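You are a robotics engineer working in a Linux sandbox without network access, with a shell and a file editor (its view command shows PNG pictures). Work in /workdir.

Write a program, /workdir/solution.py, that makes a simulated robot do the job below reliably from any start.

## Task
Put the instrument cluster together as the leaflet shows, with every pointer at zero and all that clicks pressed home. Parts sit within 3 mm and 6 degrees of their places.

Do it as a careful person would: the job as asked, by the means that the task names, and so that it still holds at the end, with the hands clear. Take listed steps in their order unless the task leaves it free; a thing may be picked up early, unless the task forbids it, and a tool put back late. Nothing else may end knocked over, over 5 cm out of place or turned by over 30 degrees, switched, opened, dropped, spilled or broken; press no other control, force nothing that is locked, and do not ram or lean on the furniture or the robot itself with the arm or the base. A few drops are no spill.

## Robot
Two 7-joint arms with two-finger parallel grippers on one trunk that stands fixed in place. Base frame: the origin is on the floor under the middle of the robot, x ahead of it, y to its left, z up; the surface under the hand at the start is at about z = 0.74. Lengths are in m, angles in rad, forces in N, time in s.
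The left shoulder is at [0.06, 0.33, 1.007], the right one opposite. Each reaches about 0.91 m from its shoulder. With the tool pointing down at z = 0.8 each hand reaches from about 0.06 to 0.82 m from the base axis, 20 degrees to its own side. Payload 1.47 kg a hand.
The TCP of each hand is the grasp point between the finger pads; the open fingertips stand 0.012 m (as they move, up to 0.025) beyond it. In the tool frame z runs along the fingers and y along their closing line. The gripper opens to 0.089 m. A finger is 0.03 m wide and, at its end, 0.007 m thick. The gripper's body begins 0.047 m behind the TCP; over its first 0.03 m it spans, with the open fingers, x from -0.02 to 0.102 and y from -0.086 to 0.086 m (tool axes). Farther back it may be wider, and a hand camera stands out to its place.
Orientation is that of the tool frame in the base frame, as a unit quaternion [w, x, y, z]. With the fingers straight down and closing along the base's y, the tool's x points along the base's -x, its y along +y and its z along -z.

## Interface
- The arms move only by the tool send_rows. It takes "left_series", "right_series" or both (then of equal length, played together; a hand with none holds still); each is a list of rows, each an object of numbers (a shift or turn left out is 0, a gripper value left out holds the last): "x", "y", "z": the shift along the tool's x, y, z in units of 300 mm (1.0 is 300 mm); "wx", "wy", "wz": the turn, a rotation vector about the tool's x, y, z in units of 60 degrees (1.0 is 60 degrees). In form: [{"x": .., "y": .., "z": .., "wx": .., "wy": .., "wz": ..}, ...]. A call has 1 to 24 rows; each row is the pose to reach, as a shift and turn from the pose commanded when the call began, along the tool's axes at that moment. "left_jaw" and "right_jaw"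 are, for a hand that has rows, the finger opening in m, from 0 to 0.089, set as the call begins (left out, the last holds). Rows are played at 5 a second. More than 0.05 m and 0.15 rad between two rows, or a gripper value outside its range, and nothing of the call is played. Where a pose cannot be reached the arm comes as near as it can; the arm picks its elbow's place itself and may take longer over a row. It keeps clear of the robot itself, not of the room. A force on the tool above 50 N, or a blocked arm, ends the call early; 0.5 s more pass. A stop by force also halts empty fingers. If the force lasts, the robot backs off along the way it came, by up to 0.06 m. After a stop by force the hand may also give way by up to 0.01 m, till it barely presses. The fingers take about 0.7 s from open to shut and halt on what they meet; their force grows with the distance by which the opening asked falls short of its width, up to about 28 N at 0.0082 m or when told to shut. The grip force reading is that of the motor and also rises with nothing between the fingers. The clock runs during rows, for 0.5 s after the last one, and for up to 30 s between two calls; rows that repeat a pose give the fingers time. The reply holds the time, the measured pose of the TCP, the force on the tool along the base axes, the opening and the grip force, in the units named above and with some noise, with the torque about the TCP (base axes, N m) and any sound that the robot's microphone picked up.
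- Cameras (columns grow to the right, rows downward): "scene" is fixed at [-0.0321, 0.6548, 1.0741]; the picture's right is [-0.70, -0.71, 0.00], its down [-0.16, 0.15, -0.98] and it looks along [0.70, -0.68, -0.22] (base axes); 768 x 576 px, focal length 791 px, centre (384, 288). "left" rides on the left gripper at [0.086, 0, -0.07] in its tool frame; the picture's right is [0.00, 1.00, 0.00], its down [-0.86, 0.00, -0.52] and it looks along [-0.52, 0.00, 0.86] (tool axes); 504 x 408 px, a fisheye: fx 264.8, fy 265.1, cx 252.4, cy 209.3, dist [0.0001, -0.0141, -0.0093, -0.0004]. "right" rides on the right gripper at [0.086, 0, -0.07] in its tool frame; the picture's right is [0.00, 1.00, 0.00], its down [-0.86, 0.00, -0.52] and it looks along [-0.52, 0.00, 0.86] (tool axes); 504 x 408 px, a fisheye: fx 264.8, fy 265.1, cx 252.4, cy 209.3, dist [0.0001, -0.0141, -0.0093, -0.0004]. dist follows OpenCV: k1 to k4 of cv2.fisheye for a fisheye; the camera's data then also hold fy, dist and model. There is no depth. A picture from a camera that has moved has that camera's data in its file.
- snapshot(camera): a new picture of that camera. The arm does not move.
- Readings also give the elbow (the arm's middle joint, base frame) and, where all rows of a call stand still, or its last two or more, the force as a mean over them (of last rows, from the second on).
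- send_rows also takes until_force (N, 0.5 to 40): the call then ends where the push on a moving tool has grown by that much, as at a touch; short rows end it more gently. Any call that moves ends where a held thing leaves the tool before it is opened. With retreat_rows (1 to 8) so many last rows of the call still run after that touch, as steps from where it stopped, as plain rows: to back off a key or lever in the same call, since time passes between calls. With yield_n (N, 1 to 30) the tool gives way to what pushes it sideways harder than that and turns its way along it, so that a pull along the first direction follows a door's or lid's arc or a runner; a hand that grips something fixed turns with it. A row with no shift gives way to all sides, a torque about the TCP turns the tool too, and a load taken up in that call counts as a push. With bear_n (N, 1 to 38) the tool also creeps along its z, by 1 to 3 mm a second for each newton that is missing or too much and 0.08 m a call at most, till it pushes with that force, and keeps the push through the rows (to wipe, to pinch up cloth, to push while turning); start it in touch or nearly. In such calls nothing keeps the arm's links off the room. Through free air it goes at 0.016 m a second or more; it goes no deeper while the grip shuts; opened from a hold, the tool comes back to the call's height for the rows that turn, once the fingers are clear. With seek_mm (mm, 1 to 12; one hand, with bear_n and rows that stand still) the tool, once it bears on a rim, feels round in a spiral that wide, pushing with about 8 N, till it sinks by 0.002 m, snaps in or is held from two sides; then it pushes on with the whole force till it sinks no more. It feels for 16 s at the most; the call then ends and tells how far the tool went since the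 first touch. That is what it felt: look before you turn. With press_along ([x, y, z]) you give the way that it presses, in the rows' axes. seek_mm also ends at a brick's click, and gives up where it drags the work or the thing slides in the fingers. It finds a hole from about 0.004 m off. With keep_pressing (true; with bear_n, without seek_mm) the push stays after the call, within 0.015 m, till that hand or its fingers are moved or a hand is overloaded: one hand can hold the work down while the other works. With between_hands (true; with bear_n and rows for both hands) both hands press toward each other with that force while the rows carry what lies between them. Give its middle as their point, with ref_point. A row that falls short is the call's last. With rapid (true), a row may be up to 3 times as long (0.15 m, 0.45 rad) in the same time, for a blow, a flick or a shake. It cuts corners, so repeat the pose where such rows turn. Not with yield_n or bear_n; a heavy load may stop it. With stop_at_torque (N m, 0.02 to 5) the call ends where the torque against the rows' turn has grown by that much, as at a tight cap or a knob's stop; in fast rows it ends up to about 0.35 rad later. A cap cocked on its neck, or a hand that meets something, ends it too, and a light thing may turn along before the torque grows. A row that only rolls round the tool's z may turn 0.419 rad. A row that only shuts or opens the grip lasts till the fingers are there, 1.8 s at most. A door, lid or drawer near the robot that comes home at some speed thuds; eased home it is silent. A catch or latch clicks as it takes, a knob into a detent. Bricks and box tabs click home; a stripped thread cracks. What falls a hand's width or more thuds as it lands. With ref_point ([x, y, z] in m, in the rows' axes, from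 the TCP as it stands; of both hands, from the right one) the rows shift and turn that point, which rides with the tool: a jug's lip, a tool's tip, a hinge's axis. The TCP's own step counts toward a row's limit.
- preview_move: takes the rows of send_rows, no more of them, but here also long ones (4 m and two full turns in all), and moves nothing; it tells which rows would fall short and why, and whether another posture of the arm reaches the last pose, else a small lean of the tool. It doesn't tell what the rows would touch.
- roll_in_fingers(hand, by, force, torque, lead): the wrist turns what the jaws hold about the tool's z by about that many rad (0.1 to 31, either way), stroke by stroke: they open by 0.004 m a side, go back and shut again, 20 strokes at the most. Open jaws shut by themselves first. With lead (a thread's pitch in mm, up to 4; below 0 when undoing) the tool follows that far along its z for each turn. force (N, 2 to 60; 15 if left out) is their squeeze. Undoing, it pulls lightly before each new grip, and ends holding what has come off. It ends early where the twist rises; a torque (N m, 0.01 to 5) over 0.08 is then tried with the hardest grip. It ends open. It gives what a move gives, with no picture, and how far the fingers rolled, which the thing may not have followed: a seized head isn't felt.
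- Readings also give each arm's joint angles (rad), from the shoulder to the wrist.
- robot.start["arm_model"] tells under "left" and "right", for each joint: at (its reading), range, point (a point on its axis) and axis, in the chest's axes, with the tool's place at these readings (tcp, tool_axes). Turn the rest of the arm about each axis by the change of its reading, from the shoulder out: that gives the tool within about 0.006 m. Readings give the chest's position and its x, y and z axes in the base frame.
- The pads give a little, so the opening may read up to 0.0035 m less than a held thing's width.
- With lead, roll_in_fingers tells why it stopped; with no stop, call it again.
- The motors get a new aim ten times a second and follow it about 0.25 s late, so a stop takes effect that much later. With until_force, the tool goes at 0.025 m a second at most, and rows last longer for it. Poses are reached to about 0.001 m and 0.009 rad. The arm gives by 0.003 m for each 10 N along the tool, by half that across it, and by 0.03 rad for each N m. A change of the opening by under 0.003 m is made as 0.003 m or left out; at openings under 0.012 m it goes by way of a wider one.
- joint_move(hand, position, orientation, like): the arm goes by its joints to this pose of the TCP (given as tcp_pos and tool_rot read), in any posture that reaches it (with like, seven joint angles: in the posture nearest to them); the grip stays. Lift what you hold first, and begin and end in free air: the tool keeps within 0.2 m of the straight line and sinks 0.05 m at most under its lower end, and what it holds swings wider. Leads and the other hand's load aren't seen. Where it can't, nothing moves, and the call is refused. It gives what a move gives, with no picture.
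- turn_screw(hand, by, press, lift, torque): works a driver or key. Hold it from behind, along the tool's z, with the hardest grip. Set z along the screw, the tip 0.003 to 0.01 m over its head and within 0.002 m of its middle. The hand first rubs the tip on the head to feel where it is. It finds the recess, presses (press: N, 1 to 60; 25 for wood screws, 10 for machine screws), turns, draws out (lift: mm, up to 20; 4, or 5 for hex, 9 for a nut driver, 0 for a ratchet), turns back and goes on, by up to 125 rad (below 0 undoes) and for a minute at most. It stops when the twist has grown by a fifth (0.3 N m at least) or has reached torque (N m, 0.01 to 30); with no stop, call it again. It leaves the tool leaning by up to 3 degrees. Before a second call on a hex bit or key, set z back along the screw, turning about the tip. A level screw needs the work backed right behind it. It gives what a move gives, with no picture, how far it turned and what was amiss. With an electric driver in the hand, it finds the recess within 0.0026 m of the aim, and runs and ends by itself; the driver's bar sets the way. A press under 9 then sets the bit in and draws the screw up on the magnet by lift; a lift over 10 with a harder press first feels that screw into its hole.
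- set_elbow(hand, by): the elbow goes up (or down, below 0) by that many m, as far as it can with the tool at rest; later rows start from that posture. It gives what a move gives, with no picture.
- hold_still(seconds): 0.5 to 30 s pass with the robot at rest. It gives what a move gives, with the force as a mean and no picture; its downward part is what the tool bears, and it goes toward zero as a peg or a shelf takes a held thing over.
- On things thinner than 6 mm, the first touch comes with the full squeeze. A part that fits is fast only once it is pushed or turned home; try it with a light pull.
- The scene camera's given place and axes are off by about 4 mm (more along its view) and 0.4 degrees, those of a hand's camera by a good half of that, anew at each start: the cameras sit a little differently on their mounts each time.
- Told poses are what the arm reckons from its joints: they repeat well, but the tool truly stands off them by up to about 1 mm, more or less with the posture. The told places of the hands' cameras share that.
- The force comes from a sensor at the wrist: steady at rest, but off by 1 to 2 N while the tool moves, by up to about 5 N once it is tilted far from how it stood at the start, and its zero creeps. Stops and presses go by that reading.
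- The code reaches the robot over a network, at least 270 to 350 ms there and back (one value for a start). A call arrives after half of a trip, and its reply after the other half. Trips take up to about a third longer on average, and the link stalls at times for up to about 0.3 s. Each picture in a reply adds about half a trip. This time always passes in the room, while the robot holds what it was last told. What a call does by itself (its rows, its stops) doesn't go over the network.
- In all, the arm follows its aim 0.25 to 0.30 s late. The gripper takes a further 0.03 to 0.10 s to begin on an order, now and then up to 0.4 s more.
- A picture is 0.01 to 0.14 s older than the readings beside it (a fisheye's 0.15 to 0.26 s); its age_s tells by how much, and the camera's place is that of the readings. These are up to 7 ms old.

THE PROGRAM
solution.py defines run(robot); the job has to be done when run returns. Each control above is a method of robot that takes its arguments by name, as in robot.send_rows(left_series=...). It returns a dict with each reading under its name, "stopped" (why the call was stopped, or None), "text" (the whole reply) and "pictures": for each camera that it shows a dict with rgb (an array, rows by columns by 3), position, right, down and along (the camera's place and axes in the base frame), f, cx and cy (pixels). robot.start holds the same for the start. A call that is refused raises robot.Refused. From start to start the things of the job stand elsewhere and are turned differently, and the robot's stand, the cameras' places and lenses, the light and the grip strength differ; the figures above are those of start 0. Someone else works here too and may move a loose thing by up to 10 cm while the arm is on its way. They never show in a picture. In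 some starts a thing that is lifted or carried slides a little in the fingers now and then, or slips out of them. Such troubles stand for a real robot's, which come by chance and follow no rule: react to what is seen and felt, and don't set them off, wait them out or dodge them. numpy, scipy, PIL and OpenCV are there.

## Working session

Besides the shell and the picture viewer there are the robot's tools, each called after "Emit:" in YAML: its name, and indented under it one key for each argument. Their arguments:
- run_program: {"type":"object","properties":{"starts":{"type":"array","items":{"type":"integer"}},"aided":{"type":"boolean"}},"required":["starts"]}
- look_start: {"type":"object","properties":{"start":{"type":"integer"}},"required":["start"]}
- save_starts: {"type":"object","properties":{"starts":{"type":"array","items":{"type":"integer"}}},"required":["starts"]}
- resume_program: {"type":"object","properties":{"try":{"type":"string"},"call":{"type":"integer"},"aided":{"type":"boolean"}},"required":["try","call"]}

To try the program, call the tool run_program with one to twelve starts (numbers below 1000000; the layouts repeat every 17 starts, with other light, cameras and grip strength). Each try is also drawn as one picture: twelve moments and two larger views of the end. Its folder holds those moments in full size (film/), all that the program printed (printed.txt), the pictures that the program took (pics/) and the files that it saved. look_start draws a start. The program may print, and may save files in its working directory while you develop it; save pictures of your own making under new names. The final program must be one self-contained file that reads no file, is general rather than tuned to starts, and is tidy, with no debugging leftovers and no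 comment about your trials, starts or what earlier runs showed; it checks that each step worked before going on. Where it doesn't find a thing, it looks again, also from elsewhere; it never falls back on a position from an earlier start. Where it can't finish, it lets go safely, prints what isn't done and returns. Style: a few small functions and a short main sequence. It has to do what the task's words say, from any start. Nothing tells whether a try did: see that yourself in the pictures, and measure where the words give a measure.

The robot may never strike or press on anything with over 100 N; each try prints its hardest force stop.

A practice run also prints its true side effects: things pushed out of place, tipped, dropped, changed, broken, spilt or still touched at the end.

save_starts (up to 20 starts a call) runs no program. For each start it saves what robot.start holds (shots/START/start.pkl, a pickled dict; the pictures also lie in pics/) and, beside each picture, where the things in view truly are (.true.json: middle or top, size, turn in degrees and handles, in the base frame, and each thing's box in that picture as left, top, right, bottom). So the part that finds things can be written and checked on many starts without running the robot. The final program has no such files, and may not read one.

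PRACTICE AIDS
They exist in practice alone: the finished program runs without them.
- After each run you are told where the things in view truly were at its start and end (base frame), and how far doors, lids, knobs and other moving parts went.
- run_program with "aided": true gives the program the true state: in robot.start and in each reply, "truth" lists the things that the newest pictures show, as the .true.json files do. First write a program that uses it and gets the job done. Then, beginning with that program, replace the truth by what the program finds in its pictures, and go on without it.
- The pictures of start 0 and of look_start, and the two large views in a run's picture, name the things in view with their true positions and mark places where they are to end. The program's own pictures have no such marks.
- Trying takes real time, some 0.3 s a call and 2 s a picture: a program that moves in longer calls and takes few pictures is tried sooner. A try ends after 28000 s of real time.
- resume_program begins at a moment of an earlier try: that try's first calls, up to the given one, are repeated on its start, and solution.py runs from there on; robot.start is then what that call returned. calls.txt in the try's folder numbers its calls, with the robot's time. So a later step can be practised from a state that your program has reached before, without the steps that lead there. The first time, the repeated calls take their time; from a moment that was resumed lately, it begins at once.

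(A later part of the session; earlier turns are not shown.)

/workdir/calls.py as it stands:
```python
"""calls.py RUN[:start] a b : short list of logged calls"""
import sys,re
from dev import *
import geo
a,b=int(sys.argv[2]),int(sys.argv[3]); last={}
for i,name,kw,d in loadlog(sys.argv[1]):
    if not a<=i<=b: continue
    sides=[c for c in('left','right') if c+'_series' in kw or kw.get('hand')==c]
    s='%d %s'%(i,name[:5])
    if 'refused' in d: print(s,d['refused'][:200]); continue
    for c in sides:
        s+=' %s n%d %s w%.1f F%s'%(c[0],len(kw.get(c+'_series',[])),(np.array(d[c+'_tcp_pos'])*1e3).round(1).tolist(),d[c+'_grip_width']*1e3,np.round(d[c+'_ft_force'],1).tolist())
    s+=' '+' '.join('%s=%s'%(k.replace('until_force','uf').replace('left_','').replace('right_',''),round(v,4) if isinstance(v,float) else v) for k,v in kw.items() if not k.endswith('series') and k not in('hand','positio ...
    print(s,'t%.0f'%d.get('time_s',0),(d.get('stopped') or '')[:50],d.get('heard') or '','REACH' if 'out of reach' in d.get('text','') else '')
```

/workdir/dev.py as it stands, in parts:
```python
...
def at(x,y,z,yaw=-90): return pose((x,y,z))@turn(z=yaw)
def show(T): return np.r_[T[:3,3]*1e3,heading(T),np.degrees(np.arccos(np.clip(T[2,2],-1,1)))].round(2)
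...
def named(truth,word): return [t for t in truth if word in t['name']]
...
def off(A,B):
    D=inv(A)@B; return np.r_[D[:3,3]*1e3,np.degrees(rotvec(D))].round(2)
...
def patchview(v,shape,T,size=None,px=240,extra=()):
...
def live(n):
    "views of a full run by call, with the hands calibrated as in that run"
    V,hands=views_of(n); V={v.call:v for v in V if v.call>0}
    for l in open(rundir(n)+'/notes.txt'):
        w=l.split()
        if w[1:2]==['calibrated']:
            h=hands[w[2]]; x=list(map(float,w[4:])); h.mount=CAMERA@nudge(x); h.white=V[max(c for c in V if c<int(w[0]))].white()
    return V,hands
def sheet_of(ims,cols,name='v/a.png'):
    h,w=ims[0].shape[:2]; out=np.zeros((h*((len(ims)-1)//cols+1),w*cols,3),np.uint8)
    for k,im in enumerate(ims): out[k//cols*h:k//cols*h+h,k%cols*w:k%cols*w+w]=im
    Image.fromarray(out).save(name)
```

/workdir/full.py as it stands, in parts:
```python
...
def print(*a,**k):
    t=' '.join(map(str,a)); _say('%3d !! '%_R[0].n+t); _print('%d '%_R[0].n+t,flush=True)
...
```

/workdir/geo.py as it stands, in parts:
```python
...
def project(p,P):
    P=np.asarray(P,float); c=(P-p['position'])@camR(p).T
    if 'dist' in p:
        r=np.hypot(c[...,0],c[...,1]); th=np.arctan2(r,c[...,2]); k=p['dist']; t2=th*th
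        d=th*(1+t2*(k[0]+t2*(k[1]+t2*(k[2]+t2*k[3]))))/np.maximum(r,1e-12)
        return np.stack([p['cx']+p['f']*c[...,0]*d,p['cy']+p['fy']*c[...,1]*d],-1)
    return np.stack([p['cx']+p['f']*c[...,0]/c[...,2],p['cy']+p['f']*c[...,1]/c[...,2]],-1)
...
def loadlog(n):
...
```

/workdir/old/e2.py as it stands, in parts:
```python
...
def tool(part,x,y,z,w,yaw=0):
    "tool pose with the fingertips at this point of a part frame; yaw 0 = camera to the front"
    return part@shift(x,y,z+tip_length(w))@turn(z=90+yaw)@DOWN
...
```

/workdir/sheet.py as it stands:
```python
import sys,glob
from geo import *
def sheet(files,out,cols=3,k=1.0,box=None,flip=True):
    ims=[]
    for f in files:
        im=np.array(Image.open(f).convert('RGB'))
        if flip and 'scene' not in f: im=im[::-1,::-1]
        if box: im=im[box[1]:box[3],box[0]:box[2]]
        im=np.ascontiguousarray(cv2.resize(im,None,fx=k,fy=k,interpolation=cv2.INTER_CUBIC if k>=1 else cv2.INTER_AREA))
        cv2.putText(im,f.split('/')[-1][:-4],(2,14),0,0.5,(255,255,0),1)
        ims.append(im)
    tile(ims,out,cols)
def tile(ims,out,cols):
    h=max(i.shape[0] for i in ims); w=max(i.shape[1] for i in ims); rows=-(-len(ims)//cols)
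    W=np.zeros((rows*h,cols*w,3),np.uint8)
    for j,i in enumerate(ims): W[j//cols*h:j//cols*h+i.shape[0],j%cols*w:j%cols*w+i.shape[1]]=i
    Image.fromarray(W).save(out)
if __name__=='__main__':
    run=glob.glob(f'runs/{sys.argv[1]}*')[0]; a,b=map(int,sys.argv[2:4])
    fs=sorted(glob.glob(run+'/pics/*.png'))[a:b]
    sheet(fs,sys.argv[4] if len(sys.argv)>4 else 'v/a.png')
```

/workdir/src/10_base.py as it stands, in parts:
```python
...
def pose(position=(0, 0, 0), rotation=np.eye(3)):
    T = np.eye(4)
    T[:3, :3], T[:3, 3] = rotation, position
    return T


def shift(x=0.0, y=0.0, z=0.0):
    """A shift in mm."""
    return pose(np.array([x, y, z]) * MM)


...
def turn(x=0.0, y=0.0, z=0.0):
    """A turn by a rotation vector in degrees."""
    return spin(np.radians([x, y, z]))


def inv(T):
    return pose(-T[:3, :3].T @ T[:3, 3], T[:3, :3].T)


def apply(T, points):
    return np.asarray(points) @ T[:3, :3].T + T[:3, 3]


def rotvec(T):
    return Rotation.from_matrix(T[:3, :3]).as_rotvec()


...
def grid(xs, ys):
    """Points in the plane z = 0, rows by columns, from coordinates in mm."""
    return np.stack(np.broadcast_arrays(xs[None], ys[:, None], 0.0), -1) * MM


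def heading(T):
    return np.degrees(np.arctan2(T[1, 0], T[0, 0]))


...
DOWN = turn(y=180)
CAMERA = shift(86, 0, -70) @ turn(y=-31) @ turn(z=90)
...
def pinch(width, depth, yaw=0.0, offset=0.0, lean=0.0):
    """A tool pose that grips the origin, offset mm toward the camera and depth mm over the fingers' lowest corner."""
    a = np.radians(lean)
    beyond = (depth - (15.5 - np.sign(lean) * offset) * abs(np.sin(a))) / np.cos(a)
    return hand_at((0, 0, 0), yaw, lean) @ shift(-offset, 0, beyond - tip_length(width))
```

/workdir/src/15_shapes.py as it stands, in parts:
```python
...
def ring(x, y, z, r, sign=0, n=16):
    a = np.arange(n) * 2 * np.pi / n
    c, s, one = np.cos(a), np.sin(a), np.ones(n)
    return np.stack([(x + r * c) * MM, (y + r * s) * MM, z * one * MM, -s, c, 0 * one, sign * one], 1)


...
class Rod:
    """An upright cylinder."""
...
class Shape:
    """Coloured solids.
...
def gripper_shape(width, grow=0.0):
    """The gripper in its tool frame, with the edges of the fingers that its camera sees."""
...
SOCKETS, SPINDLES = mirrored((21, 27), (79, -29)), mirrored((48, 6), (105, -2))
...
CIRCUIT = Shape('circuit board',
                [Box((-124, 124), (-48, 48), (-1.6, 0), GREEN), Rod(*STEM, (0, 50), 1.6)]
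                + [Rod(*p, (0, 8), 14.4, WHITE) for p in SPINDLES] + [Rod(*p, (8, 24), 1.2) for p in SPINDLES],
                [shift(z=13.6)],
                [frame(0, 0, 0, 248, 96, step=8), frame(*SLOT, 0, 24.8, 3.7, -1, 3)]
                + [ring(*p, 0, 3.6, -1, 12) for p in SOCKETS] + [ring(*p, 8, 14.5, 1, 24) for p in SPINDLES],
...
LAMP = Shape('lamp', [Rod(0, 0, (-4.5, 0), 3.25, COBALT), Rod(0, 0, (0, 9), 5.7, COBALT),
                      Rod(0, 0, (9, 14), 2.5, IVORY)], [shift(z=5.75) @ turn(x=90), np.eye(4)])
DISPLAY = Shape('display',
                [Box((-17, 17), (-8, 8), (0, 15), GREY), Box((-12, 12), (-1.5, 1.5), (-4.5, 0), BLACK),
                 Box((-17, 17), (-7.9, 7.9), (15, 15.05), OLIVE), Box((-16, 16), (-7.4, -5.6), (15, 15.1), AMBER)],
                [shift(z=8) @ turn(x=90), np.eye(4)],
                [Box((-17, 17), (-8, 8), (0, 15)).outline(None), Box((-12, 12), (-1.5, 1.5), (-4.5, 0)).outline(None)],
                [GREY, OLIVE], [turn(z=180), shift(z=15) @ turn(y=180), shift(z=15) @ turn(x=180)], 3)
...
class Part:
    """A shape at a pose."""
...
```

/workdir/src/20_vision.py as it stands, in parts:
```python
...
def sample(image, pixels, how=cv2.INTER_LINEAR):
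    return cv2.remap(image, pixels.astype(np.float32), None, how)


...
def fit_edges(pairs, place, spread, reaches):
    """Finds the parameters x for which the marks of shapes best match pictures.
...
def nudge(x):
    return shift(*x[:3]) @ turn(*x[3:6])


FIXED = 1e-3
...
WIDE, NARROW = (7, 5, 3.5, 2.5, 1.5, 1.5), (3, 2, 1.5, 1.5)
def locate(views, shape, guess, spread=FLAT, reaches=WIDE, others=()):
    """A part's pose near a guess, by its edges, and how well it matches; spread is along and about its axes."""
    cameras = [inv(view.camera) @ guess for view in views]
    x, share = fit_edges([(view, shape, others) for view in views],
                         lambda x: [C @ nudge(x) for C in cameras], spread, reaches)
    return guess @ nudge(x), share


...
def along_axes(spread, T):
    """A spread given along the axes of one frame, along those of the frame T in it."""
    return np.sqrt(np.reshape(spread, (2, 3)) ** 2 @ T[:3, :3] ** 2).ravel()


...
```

Emit:
run_program:
  starts: [0,3]
  aided: true

```text
start 0: the program ran to its end; ended at 317 s after 137 calls; force stops 0; side effects: none; picture: runs/021_start0/film.png
truly, at the start (base frame, m): cluster circuit board middle [0.653, -0.08, 0.786], turned -90.0 degrees; dial plate middle [0.653, 0.205, 0.763], turned -90.0 degrees; blue dial lamp middle [0.532, 0.091, 0.754], turned -98.0 degrees; blue dial lamp middle [0.734, 0.271, 0.746], turned -10.0 degrees; mileage display middle [0.534, 0.339, 0.756], turned 18.0 degrees; long orange pointer middle [0.494, 0.129, 0.759], turned -90.0 degrees; long orange pointer middle [0.494, 0.237, 0.759], turned -90.0 degrees; short orange pointer middle [0.5, 0.177, 0.759], turned -90.0 degrees; short orange pointer middle [0.5, 0.285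, 0.759], turned -90.0 degrees; black cluster hood middle [0.487, -0.408, 0.759], turned -96.0 degrees; clear cluster lens middle [0.634, -0.424, 0.763], turned -96.0 degrees; red trip button middle [0.42, -0.009, 0.754], turned -32.0 degrees; cluster housing middle [0.503, -0.08, 0.763], turned -90.0 degrees; wide blue kit board middle [0.565, 0.058, 0.75], turned -90.0 degrees; small blue kit board middle [0.554, -0.415, 0.753], turned -96.0 degrees
truly, at the end (base frame, m): cluster circuit board middle [0.502, -0.079, 0.782], turned -90.0 degrees; dial plate middle [0.653, 0.205, 0.763], turned -90.0 degrees; blue dial lamp middle [0.532, 0.091, 0.754], turned -98.0 degrees; blue dial lamp middle [0.728, 0.155, 0.746], turned -29.0 degrees; blue dial lamp middle [0.73, 0.202, 0.746], turned -60.0 degrees; blue dial lamp middle [0.734, 0.271, 0.746], turned -10.0 degrees; mileage display middle [0.469, -0.079, 0.763], turned -91.0 degrees; long orange pointer middle [0.494, 0.129, 0.759], turned -90.0 degrees; long orange pointer middle [0.494, 0.237, 0.759], turned -90.0 degrees; short orange pointer middle [0.5, 0.177, 0.759], turned -90.0 degrees; short orange pointer middle [0.5, 0.285, 0.759], turned -90.0 degrees; black cluster hood middle [0.487, -0.408, 0.759], turned -96.0 degrees; clear cluster lens middle [0.634, -0.424, 0.763], turned -96.0 degrees; red trip button middle [0.42, -0.009, 0.754], turned -32.0 degrees; small blue kit board middle [0.554, -0.415, 0.753], turned -96.0 degrees
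114 lamp: the lamp cannot be reached
133 lamp: the lamp cannot be reached
137 Not done: lamp, lamp, lamp, lamp, dial plate, pointer, pointer, pointer, pointer, hood, lens, button
137 cpu 109

start 3: the program ran to its end; ended at 1358 s after 643 calls; force stops 0; side effects: ic lamp3 on the floor; picture: runs/021_start3/film.png
truly, at the start (base frame, m): cluster circuit board middle [0.603, 0.02, 0.786], turned -90.0 degrees; dial plate middle [0.603, 0.305, 0.763], turned -90.0 degrees; blue dial lamp middle [0.486, 0.197, 0.754], turned -3.0 degrees; blue dial lamp middle [0.706, 0.236, 0.746], turned -56.0 degrees; blue dial lamp middle [0.534, 0.293, 0.754], turned -40.0 degrees; blue dial lamp middle [0.53, 0.054, 0.754], turned 32.0 degrees; mileage display middle [0.416, 0.402, 0.756], turned -61.0 degrees; long orange pointer middle [0.444, 0.229, 0.759], turned -90.0 degrees; long orange pointer middle [0.444, 0.337, 0.759], turned -90.0 degrees; short orange pointer middle [0.45, 0.277, 0.759], turned -90.0 degrees; short orange pointer middle [0.45, 0.385, 0.759], turned -90.0 degrees; black cluster hood middle [0.447, -0.323, 0.759], turned -86.0 degrees; clear cluster lens middle [0.594, -0.313, 0.763], turned -86.0 degrees; red trip button middle [0.68, 0.147, 0.746], turned -93.0 degrees; wide blue kit board middle [0.515, 0.158, 0.75], turned -90.0 degrees; cluster housing middle [0.453, 0.02, 0.763], turned -90.0 degrees
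truly, at the end (base frame, m): cluster circuit board middle [0.452, 0.019, 0.782], turned -90.0 degrees; dial plate middle [0.737, 0.417, 0.755], turned 90.0 degrees; blue dial lamp middle [0.479, 0.04, 0.763], turned -139.0 degrees; blue dial lamp middle [0.479, -0.002, 0.763], turned -140.0 degrees; blue dial lamp middle [0.423, 0.098, 0.763], turned -1.0 degrees; mileage display middle [0.419, 0.019, 0.763], turned -90.0 degrees; long orange pointer middle [0.444, 0.229, 0.759], turned -90.0 degrees; long orange pointer middle [0.444, 0.337, 0.759], turned -90.0 degrees; short orange pointer middle [0.45, 0.277, 0.759], turned -90.0 degrees; short orange pointer middle [0.45, 0.385, 0.759], turned -90.0 degrees; black cluster hood middle [0.447, -0.323, 0.759], turned -86.0 degrees; clear cluster lens middle [0.594, -0.313, 0.763], turned -86.0 degrees; red trip button middle [0.68, 0.147, 0.746], turned -93.0 degrees; small blue kit board middle [0.514, -0.319, 0.753], turned -86.0 degrees; return label middle [0.7, 0.76, 0.815], turned -90.0 degrees; label feeder middle [0.726, 0.76, 0.777], turned -90.0 degrees
103 display: the display does not keep its place
200 lamp: the fingers missed the lamp
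591 lamp: no lamp is to be seen
641 lamp: it found no way there; nothing moved
643 Not done: lamp, dial plate, pointer, pointer, pointer, pointer, hood, lens, button
643 cpu 517
```

```bash
cd /workdir; sed -n '/== display/,$p' runs/021_start3/notes.txt | grep -v ' found \(lens\|long\|short\|hood\|dial\|button\|display\)' | cut -c1-70 | head -150
```

```text
== display (call 59, cpu 74)
 59 plan left 13.83 406.4 396.4 777.7 -151.4 178.8
 69 inspect display 0.58 409.4 397.5 754.1 118.7 84.4
 69 plan left 15.08 399.3 392.3 773 28.8 174.4
 69 plan left 15.08 399.3 392.3 773 28.8 174.4
 75 inspect display 0.70 421.1 404.2 754.8 -61.6 90.6
 75 plan left 4.67 414.2 400.8 778.2 -151.6 179.2
 75 plan left 4.67 414.2 400.8 778.2 -151.6 179.2
 83 inspect display 0.57 409.2 397.8 754 118.4 86.7
 83 plan left 15.48 400 392.5 773.4 28.4 176.6
 83 plan left 15.48 400 392.5 773.4 28.4 176.6
 89 inspect display 0.72 421.4 404.1 754.2 -61.3 90.3
 89 plan left 4.64 414.6 400.8 777.6 -151.3 179
 89 plan left 4.64 414.6 400.8 777.6 -151.3 179
 97 inspect display 0.56 409.3 397.7 753.7 118.8 87.3
 97 plan left 15.24 400.1 392.8 773.2 28.9 177.3
 97 plan left 15.24 400.1 392.8 773.2 28.9 177.3
103 inspect display 0.72 421.2 404.3 754.8 -61.2 89.9
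103 plan left 4.74 414.7 400.8 778.2 -151.2 179.8
103 !! display: the display does not keep its place
== display (call 106, cpu 81)
121 found lamp 0.60 537.3 290.6 753.5 -132.8 90
121 found lamp 0.57 708.8 231.8 744.4 -144.9 90
121 found lamp 0.54 491.2 197 752.3 -82.4 90
121 found lamp 0.51 532.3 58.5 750.6 -19.8 90
121 plan left 13.98 406.7 396.4 778.2 -151.6 178.4
129 inspect display 0.60 422 404.8 754.3 119.1 89.3
129 plan left 12.95 407 396.4 777.9 -150.9 179.3
133 still display 0.64 -0.4 0 0.3 0 0.2 0
144 plan left 25.48 445.3 497.1 766.5 -45.2 179.5
148 inspect display 0.65 452.6 489.6 745.8 44.7 90.1
148 plan left 24.89 446.7 497.2 765.7 -45.3 176.8
150 still display 0.59 -0.3 0 -0.1 0 2 0
161 hand-over display 0.77 0.3 1.5 -0.7 -0.7 -1.8 2.9
171 plan right 7.49 426.3 19.1 789.8 -180 180
175 in hand display 0.79 0.2 0 -0.1 0 -1 0
175 remeasure circuit board 0.93 -0.5 -0.5 0.2 0 0 0.1
178 touch display 0.01 426.6 24 794.4 -179.9 179.2
182 sunk 0 3.20 -0.4 0.6 3.2 -0.1 -0.2 0
184 pressed display 1.00 -0.1 0.4 0.3 0.2 0.5 0
== lamp (call 186, cpu 139)
186 plan left 3.56 534.8 293.5 779.2 162.2 155
194 inspect lamp 0.65 538.7 291 752.7 -125.7 90
194 plan left 5.80 535.8 293.6 778.4 169.3 155
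196 still lamp 0.71 0.3 0 -0.2 0 -1.2 0
200 !! lamp: the fingers missed the lamp
== lamp (call 204, cpu 140)
219 found lamp 0.58 491 198.3 752 -77.4 90
219 found lamp 0.57 709 231.5 744 -145.3 90
219 found lamp 0.50 529.5 59.2 752.5 -14 90
219 plan left 3.05 476.6 195.1 773.6 -167.4 180
225 inspect lamp 0.70 491.2 198.9 753.4 -70.9 90
225 plan left 3.72 477.3 194.1 775 19.1 180
225 plan left 3.72 477.3 194.1 775 19.1 180
231 inspect lamp 0.70 490.1 198.6 753 -71.2 90
231 plan left 5.03 476.2 193.8 774.6 -161.2 180
231 plan left 5.03 476.2 193.8 774.6 -161.2 180
237 inspect lamp 0.69 491 199.3 752.8 -68.8 90
237 plan left 3.76 477.3 194 774.4 -158.8 180
239 still lamp 0.64 0.4 0 -0.5 0 -2 0
250 plan left 39.08 440.8 501.8 766.1 -45.2 179.9
254 inspect lamp 0.75 453.5 489.3 744 45.8 90
254 plan left 39.09 441.5 501.1 765.7 -44.2 179.9
256 still lamp 0.68 0.1 0 -0.2 0 -0.7 0
267 hand-over lamp 0.73 1.1 2.8 -0.8 0 0 0
277 plan right 2.25 480.9 40.4 784.4 30.1 180
281 in hand lamp 0.50 0.4 -0.3 0.1 0 0 0
281 remeasure circuit board 0.90 1.1 -0.1 0.4 0 0 -0.1
284 touch lamp 0.49 483.1 35.7 788.9 29.9 179.8
288 sunk 0 0.20 0.1 -0.3 0.2 0.1 -0.1 0.1
292 sunk 0.9 0.10 0.2 -0.2 0.1 0.1 -0.1 0.1
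296 sunk 0.9 -0.10 0.5 -0.3 -0.1 0.1 -0.1 0.1
300 sunk 0.9 0.20 0.2 0.5 0.2 0.1 -0.1 0.1
304 sunk 0.9 1.10 -0.1 0.2 1.1 0.1 -0.1 0.1
308 sunk 0.9 0.90 -0.1 -0.1 0.9 0.1 -0.1 0.1
312 sunk 0.9 0.20 -0.1 0 0.2 0.1 -0.1 0.1
316 sunk 1.8 0.00 0.4 -0.1 0 0.1 -0.1 0.1
320 sunk 1.8 -0.30 -0.3 0.5 -0.3 0.1 -0.1 0.1
324 sunk 1.8 -0.30 -0.6 0.3 -0.3 0.1 -0.1 0.1
328 sunk 1.8 0.10 0.2 -0.1 0.1 0.1 -0.1 0.1
332 sunk 1.8 0.40 -0.1 0.4 0.4 0.1 -0.1 0.1
336 sunk 1.8 3.20 0.2 0.3 3.2 0.1 -0.1 0.1
338 pressed lamp 1.00 -2.7 -1 0 -0.4 0 -0.1
== lamp (call 340, cpu 173)
340 plan left 6.75 700.7 243.6 765.6 124.7 180
346 inspect lamp 0.72 709.2 231.5 744.8 -146.5 90
346 plan left 5.85 701.1 243.7 766.4 123.5 180
348 still lamp 0.67 0.1 0 -0.4 0 -0.6 0
359 plan left 39.12 440.5 502.2 766.8 -44.9 179.6
363 inspect lamp 0.76 451.8 488.4 744.8 45.7 90.3
363 plan left 37.63 440 500.2 766.6 -44.3 179.6
365 still lamp 0.67 0.3 0 0.5 0 -0.2 0
376 hand-over lamp 0.70 1.3 0 0.5 0 0 0
386 plan right 1.90 481 -2.7 784.8 30 180
390 in hand lamp 0.36 0.3 -0.7 0.2 0 0 0
390 remeasure circuit board 0.90 -0.3 -1.9 -0.4 0 0 0
393 touch lamp -1.31 480.8 -6.1 790.4 29.8 180
397 sunk 0 0.60 -0.1 -0.4 0.6 0 0 0.2
401 sunk 0.9 0.30 -0.4 0 0.3 0 0 0.2
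405 sunk 0.9 0.20 0.4 0 0.2 0 0 0.2
409 sunk 0.9 0.50 -0.5 0 0.5 0 0 0.2
413 sunk 0.9 0.50 0.1 -0.2 0.5 0 0 0.2
417 sunk 0.9 3.20 0.4 0.2 3.2 0 0 0.2
419 pressed lamp 1.00 -0.7 -0.5 -0.2 -0.2 0.2 -0.2
== lamp (call 421, cpu 177)
421 plan left 2.95 533.6 75.5 774.2 -104 180
426 inspect lamp 0.66 532 59.3 753.5 -23.4 90
426 plan left 5.35 534.1 64.1 775.1 66.6 180
426 plan left 5.35 534.1 64.1 775.1 66.6 180
432 inspect lamp 0.68 533.5 57.3 751.9 -34.8 90
432 plan left 8.61 536.5 61.6 773.5 -124.8 180
432 plan left 8.61 536.5 61.6 773.5 -124.8 180
438 inspect lamp 0.73 534.2 57.6 752.6 -35.7 90
438 plan left 10.07 537.3 61.9 774.3 -125.7 180
440 still lamp 0.57 0 0 -0.6 0 -0.8 0
449 plan left 40.65 440.3 502.7 766.5 -44.9 179.9
453 inspect lamp 0.76 453.5 490 744.3 44.8 90
453 plan left 39.15 441.6 501.8 766 -45.2 179.9
455 still lamp 0.65 -0.3 0 0 0 -0.6 0
466 hand-over lamp 0.79 0.4 1.8 -0.9 0 0 0
476 plan right 1.82 423.5 97.8 784.4 -170 180
480 in hand lamp 0.35 -0.1 0 0 0 0 0
480 remeasure circuit board 0.93 0.9 0.3 -0.2 0 0 0.1
483 touch lamp -0.14 422.8 101.2 788.9 -170 179.9
487 sunk 0 3.00 -0.1 0.8 3 0 -0.1 0.1
489 pressed lamp 1.00 -1 0 0.1 0.3 0.1 -0.1
== lamp (call 491, cpu 184)
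539 plan left 98.33 639.7 304.8 793.1 179.9 179.6
547 inspect dial plate 0.65 604.3 304.9 766.4 -90.1 0.7
547 plan left 96.99 640.6 304.8 793.7 179.9 179.3
551 still dial plate 0.76 -0.1 -0.1 0 0 0 0
591 !! lamp: no lamp is to be seen
== lamp (call 593, cpu 415)
639 plan left 1000.00 150.5 -269.1 794.9 -0.2 179.9
641 !! lamp: it found no way there; nothing moved
643 !! Not done: lamp, dial plate, pointer, pointer, pointer, pointer,
643 !! cpu 517
```

```bash
cd /workdir; python3 calls.py 21:3 190 204; cat > t15.py <<'E'
from dev import *
V,hands=live('21:3'); print([c for c in V if 60<c<240])
D=pose((.4212,.4043,.7548))@turn(z=-61.3)@turn(x=90); L=pose((.5387,.291,.7527))@turn(z=-125.7)@turn(x=90)
ims=[patchview(V[c],DISPLAY,D,px=250) for c in V if 60<c<76]+[patchview(V[c],LAMP,L,size=22,px=250) for c in V if 186<c<200]
ims+=[patchview(V[c],LAMP,L,size=60,px=250) for c in V if c==196]
sheet_of(ims,4)
E
python3 t15.py
```

```text
190 joint l n0 [582.9, 235.7, 899.5] w43.2 F[0.1, 0.0, 0.3]  t424   
191 send_ l n3 [582.9, 236.4, 821.4] w21.2 F[0.1, 0.4, 0.2] jaw=0.0215 t425   
192 snaps camera=left t0   
193 send_ l n3 [607.3, 312.0, 821.3] w21.2 F[0.2, 0.2, 0.2] jaw=0.0215 t427   
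194 snaps camera=left t0   
195 send_ l n3 [547.2, 291.6, 803.5] w21.2 F[-0.1, 0.3, 0.3] jaw=0.0215 t430   
196 snaps camera=left t0   
197 send_ l n4 [543.1, 291.8, 793.6] w21.2 F[0.0, 0.1, 0.6] uf=4 t432   
198 send_ l n3 [541.8, 292.1, 791.9] w21.2 F[0.0, 0.2, 0.5] uf=4 t433   
199 send_ l n9 [535.5, 293.1, 777.8] w21.2 F[0.0, 0.2, 0.3] uf=4 t436   
200 send_ l n2 [535.5, 293.1, 777.8] w14.4 F[0.0, 0.2, 0.4] jaw=0.0 t437   
201 send_ l n5 [536.3, 293.2, 900.1] w14.4 F[0.0, 0.2, 0.6]  t439   
202 send_ r n2 [393.3, -499.7, 944.7] w38.8 F[-0.9, 0.0, 1.6]  t440   
203 joint l n0 [393.3, 499.7, 945.0] w14.4 F[0.1, 0.3, -0.3]  t445   
204 send_ l n2 [393.3, 499.6, 944.8] w14.4 F[0.1, 0.3, -0.4]  t446   
[65, 69, 73, 75, 79, 83, 87, 89, 93, 97, 101, 103, 108, 110, 113, 115, 117, 119, 121, 125, 129, 133, 146, 148, 150, 159, 161, 175, 192, 194, 196, 206, 208, 211, 213, 215, 217, 219, 223, 225, 229, 231, 235, 237, 239]
```

View /workdir/v/a.png

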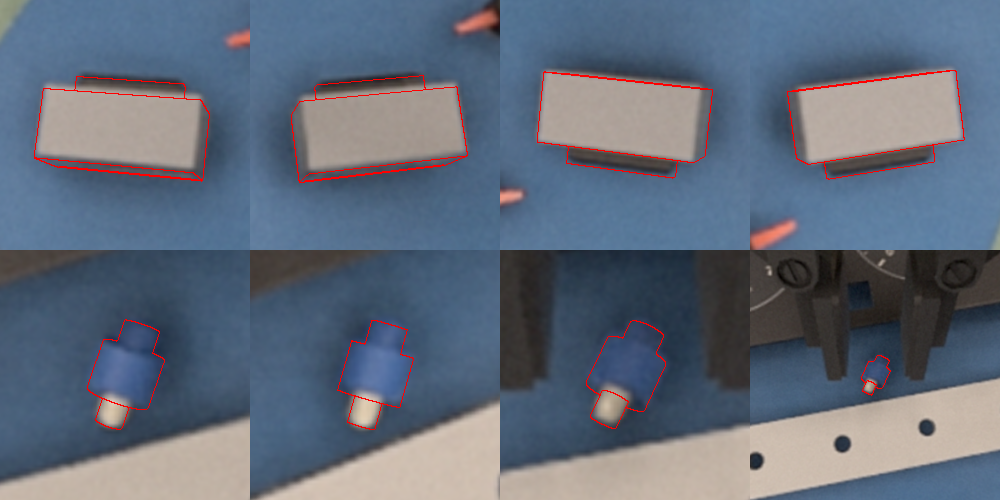

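```bash
cd /workdir; python3 calls.py 21:3 267 340 | cut -c1-110 | awk 'NR<26 || NR>62'; cat > t15.py <<'E'
from dev import *
V,hands=live('21:3'); ims=[]
for c in (265,267,281,374,376,390,464,466,480):
    v=V[c]; t=min(named(v.truth,'lamp'),key=lambda t:np.linalg.norm(t['centre']-v.tool[:3,3]),default=None)
    if t: print(c,apply(inv(v.tool),np.array(t['centre']))*1e3,v.width, [t['centre'] for t in named(v.truth,'circuit')])
    if c in (281,390,480):
        g=shift(z=6)@pinch(11.5,4.5,90); T=v.tool@inv(g); print('  nominal',apply(inv(g),LAMP.middle)*1e3); ims.append(patchview(v,LAMP,T,size=22,px=330))
        ims.append(np.clip(255*(sample(v.rgb,v.project(apply(inv(v.camera)@T,np.array([[[0,0,0]]])))+grid(np.linspace(55,-55,330),np.linspace(55,-55,330))[...,:2]*1e3,cv2.INTER_CUBIC).clip(0)/255)**.6,0,255).astype(np.uint8))
sheet_of(ims[::2]+ims[1::2],3)
E
python3 t15.py
```

```text
267 snaps camera=right t0   
268 send_ r n3 [484.6, 161.0, 893.0] w18.8 F[0.6, 0.6, 1.8]  t584   
269 send_ r n4 [485.1, 167.7, 882.0] w18.8 F[0.6, 0.1, 1.6] uf=4 t586   
270 send_ r n3 [484.4, 168.9, 879.4] w18.8 F[0.6, 0.3, 1.7] uf=4 t587   
271 send_ r n6 [484.7, 173.2, 872.8] w18.8 F[0.5, 0.2, 1.7] uf=3 t589   
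272 send_ r n2 [484.6, 173.1, 872.8] w12.0 F[0.0, 0.4, 1.5] jaw=0.0 t590   
273 send_ l n2 [484.0, 211.3, 844.2] w16.0 F[-1.1, -3.2, 1.3] jaw=0.0158 t592   
274 send_ l n6 [483.5, 263.6, 873.9] w16.0 F[-0.9, -3.2, 1.4]  t594   
275 send_ l n1 [484.1, 263.6, 900.1] w16.0 F[-0.7, -3.3, 1.6]  t595   
276 joint l n0 [393.2, 500.6, 944.7] w16.0 F[0.1, 0.8, -0.3]  t598   
277 send_ l n2 [393.5, 500.1, 944.5] w16.0 F[0.3, 0.6, -0.4]  t600   
278 send_ r n1 [485.7, 173.1, 900.3] w12.0 F[0.8, 0.2, 1.7]  t601   
279 joint r n0 [480.8, 40.9, 900.1] w12.0 F[0.2, 0.1, 1.3]  t604   
280 send_ r n3 [480.4, 40.0, 826.1] w12.0 F[-0.4, -0.1, 0.7]  t605   
281 snaps camera=right t0   
282 send_ r n8 [482.4, 35.2, 795.7] w12.0 F[-0.2, 0.1, 1.0] uf=4 t608   
283 send_ r n3 [482.4, 35.3, 792.4] w12.0 F[-0.3, -0.2, 0.9] uf=4 t610   
284 send_ r n5 [483.1, 35.7, 788.9] w12.0 F[-0.4, 0.0, 1.4] uf=1.5 t611 stopped in row 4 (right hand): the for
285 send_ r n2 [483.1, 35.6, 795.0] w12.0 F[-0.5, 0.0, 0.7]  t613   
286 send_ r n2 [480.0, 38.7, 794.3] w12.0 F[0.1, 0.1, 0.7] uf=4 t614   
287 send_ r n3 [480.1, 38.7, 790.6] w12.0 F[-0.3, 0.2, 1.2] uf=4 t615   
288 send_ r n6 [480.2, 38.9, 788.7] w12.0 F[-0.4, -0.1, 1.2] uf=2.0 t617 stopped in row 3 (right hand): the fo
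289 send_ r n2 [480.2, 38.8, 794.9] w12.0 F[-0.5, -0.2, 0.6]  t618   
290 send_ r n2 [479.9, 37.3, 794.5] w12.0 F[-0.2, -0.2, 0.6] uf=4 t619   
291 send_ r n3 [480.1, 37.7, 790.7] w12.0 F[-0.2, -0.1, 1.0] uf=4 t621   
329 send_ r n2 [481.8, 38.7, 794.7] w12.0 F[-0.2, 0.2, 1.0]  t673   
330 send_ r n2 [481.5, 40.0, 793.6] w12.0 F[-0.3, -0.3, 0.6] uf=4 t674   
331 send_ r n3 [481.4, 40.0, 790.7] w12.0 F[-0.3, 0.0, 0.9] uf=4 t676   
332 send_ r n6 [481.4, 39.7, 788.5] w12.0 F[-0.4, -0.1, 1.0] uf=2.0 t677 stopped in row 3 (right hand): the fo
333 send_ r n2 [481.4, 39.7, 794.6] w12.0 F[-0.5, -0.3, 0.7]  t679   
334 send_ r n2 [480.2, 40.0, 794.3] w12.0 F[0.0, 0.0, 0.9] uf=4 t680   
335 send_ r n3 [480.9, 40.7, 791.4] w12.0 F[0.0, -0.3, 0.7] uf=4 t681   
336 send_ r n6 [480.6, 40.3, 785.7] w12.0 F[-0.1, 0.1, 1.5] uf=2.0 t683 stopped in row 5 (right hand): the for
337 send_ r n14 [479.5, 39.7, 784.2] w11.6 F[-1.2, -0.7, 2.6] uf=19 t686 stopped in row 11 (right hand): the f
338 send_ r n2 [479.4, 41.3, 784.4] w11.6 F[0.2, 0.2, 0.6]  t688   
339 send_ r n2 [479.3, 41.2, 784.4] w16.8 F[-0.1, -0.2, 1.0] jaw=0.0166 t689   
340 send_ r n3 [479.5, 41.5, 809.9] w16.8 F[-0.5, -0.1, 0.6]  t690   
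265 [-3.687 34.993 64.51 ] 18.8 [[0.454, 0.019, 0.782]]
267 [ -3.392 -35.268  64.795] 18.8 [[0.454, 0.019, 0.782]]
281 [ 0.501 -0.735 21.856] 12.0 [[0.454, 0.019, 0.782]]
  nominal [ 0.     0.    22.654]
374 [-1.867 34.266 64.187] 16.8 [[0.452, 0.02, 0.782]]
376 [ -1.919 -35.477  64.056] 16.8 [[0.452, 0.02, 0.782]]
390 [-0.092 -1.258 22.775] 12.0 [[0.452, 0.02, 0.782]]
  nominal [ 0.     0.    22.654]
464 [-1.982 34.696 64.564] 16.8 [[0.452, 0.019, 0.782]]
466 [ -2.892 -35.259  64.619] 16.8 [[0.452, 0.019, 0.782]]
480 [ 0.728  0.945 21.55 ] 12.0 [[0.452, 0.019, 0.782]]
  nominal [ 0.     0.    22.654]
```

View /workdir/v/a.png

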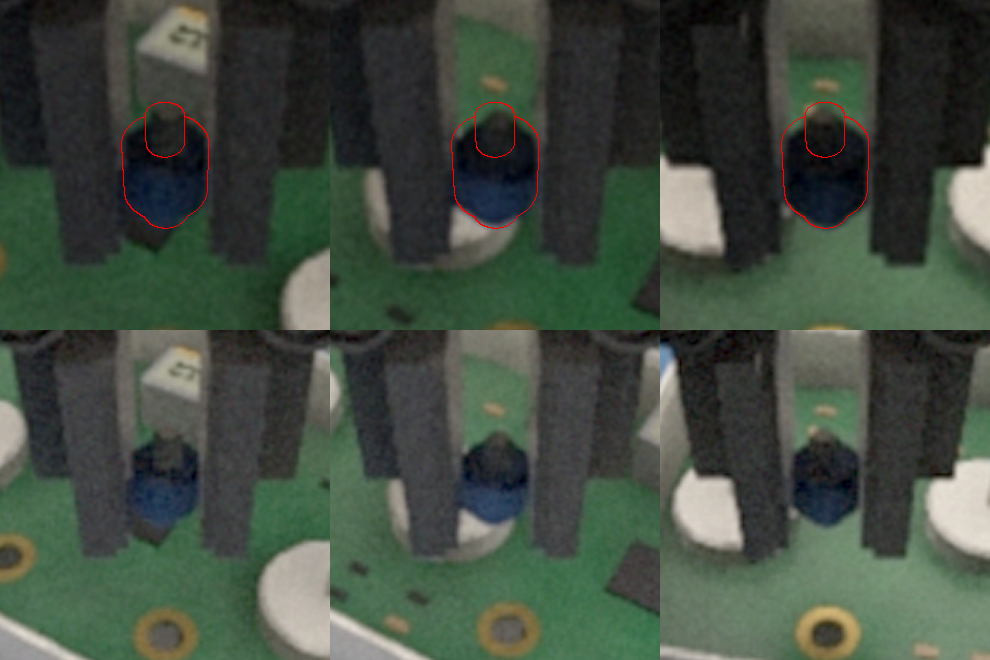

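```bash
cd /workdir; python3 calls.py 21:3 386 420 | grep -A1 'uf=[12]' | grep -v 'n2 ' | cut -c1-75 | grep -v '^--';python3 calls.py 21:3 480 490 | cut -c1-75; cat > t15.py <<'E'
from dev import *
V,hands=live('21:3'); ims=[]
RING=Shape('socket',[Rod(0,0,(-1,0),6.7)],marks=[ring(0,0,0,3.6,-1,24),ring(0,0,0,6.7,1,32)])
for c,k in ((281,0),(390,1),(480,2)):
    v=V[c]; g=shift(z=6)@pinch(11.5,4.5,90); T=v.tool@inv(g)
    P=at(.453,.0195,.7575); oth=[Part(LAMP,T)]
    print(c,'tool',show(v.tool),np.degrees(rotvec(inv(DOWN)@inv(turn(z=heading(v.tool)+180))@v.tool)))
    for name,sp in (('flat',(2,2,1,FIXED,FIXED,1)),('free',(2,2,1,.5,.5,1))):
        Q,s=locate([v],CIRCUIT,P,sp,WIDE,oth); S=Q@shift(*SOCKETS[k]); R,s2=locate([v],RING,S,(1,1,FIXED,FIXED,FIXED,FIXED),NARROW,oth)
        print('  ',name,round(s,2),show(S),'ring',round(s2,2),show(R)[:3])
    for sp in ((1.5,.3,.5),(1.5,1,.5),(.7,.1,.7)):
        L,s=locate([v],LAMP,T,along_axes((*sp,FIXED,FIXED,FIXED),inv(g))); print('   lamp',round(s,2),apply(inv(v.tool),L[:3,3])*1e3, (L[:3,3]-v.tool[:3,3])*1e3)
    x,s=fit_edges([(v,gripper_shape(v.width),None)],lambda x:[inv(v.hand.mount)@nudge(x)],[1,1,1,FIXED,FIXED,FIXED],NARROW); print('   fingers',x[:3],s)
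E
python3 t15.py
```

```text
393 send_ r n5 [480.8, -6.1, 790.4] w12.0 F[-0.6, -0.2, 1.3] uf=1.5 t790 st
394 send_ r n1 [480.9, -6.3, 796.1] w12.0 F[-0.4, -0.1, 1.0]  t791   
397 send_ r n6 [479.9, -2.1, 789.8] w12.0 F[-0.2, 0.4, 1.3] uf=2.0 t795 sto
398 send_ r n1 [479.8, -2.2, 796.1] w12.0 F[-0.5, 0.1, 1.2]  t796   
401 send_ r n6 [479.8, -3.5, 790.1] w12.0 F[-0.4, 0.3, 1.1] uf=2.0 t800 sto
402 send_ r n1 [480.2, -3.2, 795.9] w12.0 F[-0.4, 0.0, 1.1]  t802   
405 send_ r n6 [481.3, -2.7, 790.2] w12.0 F[-0.4, 0.4, 1.3] uf=2.0 t806 sto
406 send_ r n1 [481.1, -2.8, 795.5] w12.0 F[-0.6, 0.1, 0.9]  t807   
409 send_ r n6 [480.5, -2.2, 789.9] w12.0 F[-0.6, -0.1, 1.0] uf=2.0 t811 st
410 send_ r n1 [480.1, -2.6, 795.7] w12.0 F[-0.4, 0.0, 1.1]  t812   
413 send_ r n6 [480.1, -1.3, 789.9] w12.0 F[-0.5, -0.3, 1.6] uf=2.0 t816 st
414 send_ r n1 [480.0, -1.5, 795.1] w12.0 F[-0.5, 0.1, 1.0]  t817   
417 send_ r n6 [479.8, -2.0, 787.2] w12.0 F[-0.2, 0.1, 2.0] uf=2.0 t822 sto
418 send_ r n14 [479.7, -1.8, 785.7] w12.0 F[-0.4, 0.0, 1.6] uf=19 t825 sto
480 snaps camera=right t0   
481 send_ r n8 [423.2, 100.4, 794.7] w12.0 F[-0.5, 0.0, 1.2] uf=4 t943   
482 send_ r n3 [422.7, 101.3, 791.9] w12.0 F[-0.2, -0.4, 1.2] uf=4 t944   
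483 send_ r n5 [422.8, 101.2, 788.9] w12.0 F[-0.1, 0.0, 1.7] uf=1.5 t946 st
484 send_ r n1 [422.5, 100.6, 794.4] w12.0 F[-0.5, -0.1, 1.0]  t947   
485 send_ r n2 [423.7, 96.5, 794.3] w12.0 F[-0.7, -0.2, 0.8] uf=4 t948   
486 send_ r n3 [423.2, 97.1, 790.4] w12.0 F[-0.3, -0.1, 0.8] uf=4 t949   
487 send_ r n6 [423.4, 97.6, 785.9] w12.0 F[0.0, 0.4, 1.3] uf=2.0 t951 stop
488 send_ r n14 [423.2, 97.4, 784.3] w11.6 F[1.4, 1.3, 1.1] uf=19 t954 stop
489 send_ r n2 [423.3, 97.7, 784.5] w11.6 F[1.3, 3.2, -0.2]  t955   
490 send_ r n2 [422.4, 96.6, 783.9] w16.8 F[-0.3, -0.1, 0.9] jaw=0.0166 t95
281 tool [480.01  39.15 826.86  29.93 179.76] [ 0.013 -0.238  0.   ]
   flat 0.76 [481.16  39.66 757.02 -89.94   0.  ] ring 0.86 [480.96  39.58 757.02]
   free 0.76 [481.16  39.61 756.99 -89.99   0.11] ring 0.84 [480.94  39.55 756.99]
   lamp 0.46 [ 1.043 -0.294 27.569] [  0.654   0.724 -27.573]
   lamp 0.48 [ 1.07  -0.353 27.58 ] [  0.649   0.788 -27.584]
   lamp 0.37 [ 0.611 -0.016 28.036] [  0.418   0.266 -28.039]
   fingers [-0.729 -0.802 -0.091] 0.5428571428571428
390 tool [480.76  -4.   826.78  29.88 179.81] [-0.039 -0.183 -0.   ]
   flat 0.64 [479.26  -1.96 756.64 -89.91   0.  ] ring 0.89 [479.    -2.03 756.64]
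   free 0.62 [479.22  -1.87 756.57 -89.86   0.13] ring 0.91 [478.96  -2.04 756.57]
   lamp 0.38 [ 1.483 -0.263 27.602] [  1.087   0.907 -27.607]
   lamp 0.4 [ 1.272 -0.761 27.543] [  0.657   1.234 -27.548]
   lamp 0.27 [ 0.406  0.005 27.883] [  0.287   0.137 -27.884]
   fingers [-0.49  -0.855 -0.363] 0.6285714285714286
480 tool [ 423.79   97.23  826.55 -169.94  179.73] [ 0.122 -0.236  0.   ]
   flat 0.68 [423.07  96.62 756.66 -89.83   0.  ] ring 1.0 [423.12  96.59 756.66]
   free 0.65 [423.29  96.61 756.32 -89.9    0.18] ring 1.0 [423.33  96.62 756.32]
   lamp 0.35 [ 1.011 -0.075 27.58 ] [ -0.86   -0.288 -27.584]
   lamp 0.39 [ 1.122 -0.156 27.59 ] [ -0.956  -0.387 -27.594]
   lamp 0.34 [ 0.515 -0.001 27.989] [ -0.383  -0.13  -27.991]
   fingers [-0.701 -0.923  0.009] 0.6571428571428571
```

```bash
cd /workdir; grep calibrated runs/02[01]_*/notes.txt; cat > t16.py <<'E'
from dev import *
for run in ('21:3','21:0'):
    V,hands=live(run); log=loadlog(run); last={}; out={'left':[],'right':[]}
    for i,name,kw,d in log:
        for c in out:
            if c+'_tcp_pos' in d:
                w,x,y,z=d[c+'_tool_rot']; last[c]=pose(d[c+'_tcp_pos'],Rotation.from_quat([x,y,z,w]).as_matrix())
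        if i in V: out[V[i].side].append(off(last[V[i].side],V[i].tool))
    for c,o in out.items(): o=np.array(o); print(run,c,len(o),np.median(o,0),o.std(0),np.abs(o-np.median(o,0)).max(0))
    d=log[0][3]
    for c in out:
        w,x,y,z=d[c+'_tool_rot']; T=pose(d[c+'_tcp_pos'],Rotation.from_quat([x,y,z,w]).as_matrix()); p=d['pictures'][c]
        print(off(T@CAMERA,pose(p['position'],np.array([p[k] for k in('right','down','along')]).T)))
E
python3 t16.py
```

```text
runs/020_start0/notes.txt: 11 calibrated left 0.98 0.9 1.3 -5.5 0 0.2 0.3
runs/020_start0/notes.txt: 19 calibrated right 0.97 0.7 -0.6 -0.1 -0.2 0.1 -0.1
runs/020_start3/notes.txt: 11 calibrated left 0.92 1.4 0 -0.2 0.2 0.1 0.1
runs/020_start3/notes.txt: 19 calibrated right 0.93 -1.6 -0.8 -2.8 0 0.1 -0.1
runs/021_start0/notes.txt: 11 calibrated left 0.98 1 1.4 -5.5 0 0.1 0.3
runs/021_start0/notes.txt: 19 calibrated right 0.97 0.6 -0.6 -0.1 -0.2 0.2 -0.1
runs/021_start3/notes.txt: 11 calibrated left 0.93 1.3 -0.1 -0.2 0.1 0.1 0.1
runs/021_start3/notes.txt: 19 calibrated right 0.93 -1.6 -0.9 -2.8 0 0 -0.2
21:3 left 102 [-0.14   0.05  -0.03  -0.025 -0.14  -0.04 ] [0.541 0.348 0.233 0.068 0.053 0.042] [1.52  1.13  0.71  0.175 0.16  0.19 ]
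21:3 right 45 [-0.52  0.74 -0.14 -0.02 -0.15 -0.03] [0.416 0.663 0.236 0.056 0.06  0.046] [0.94 1.65 0.62 0.13 0.21 0.09]
[-0.23  0.82  0.38 -0.12 -0.04 -0.13]
[-0.6   0.31  0.07 -0.16 -0.05 -0.03]
21:0 left 18 [-0.83   0.565 -0.385 -0.02  -0.155 -0.055] [0.425 0.347 0.235 0.056 0.046 0.053] [0.84  1.085 0.545 0.12  0.095 0.115]
21:0 right 15 [-0.24  0.09 -0.22  0.05 -0.11 -0.1 ] [0.482 0.319 0.275 0.074 0.053 0.048] [0.92 0.78 0.53 0.13 0.11 0.09]
[-0.6  -0.22 -0.02 -0.13 -0.01 -0.12]
[ 0.14 -0.22 -0.02 -0.04 -0.07 -0.08]
```

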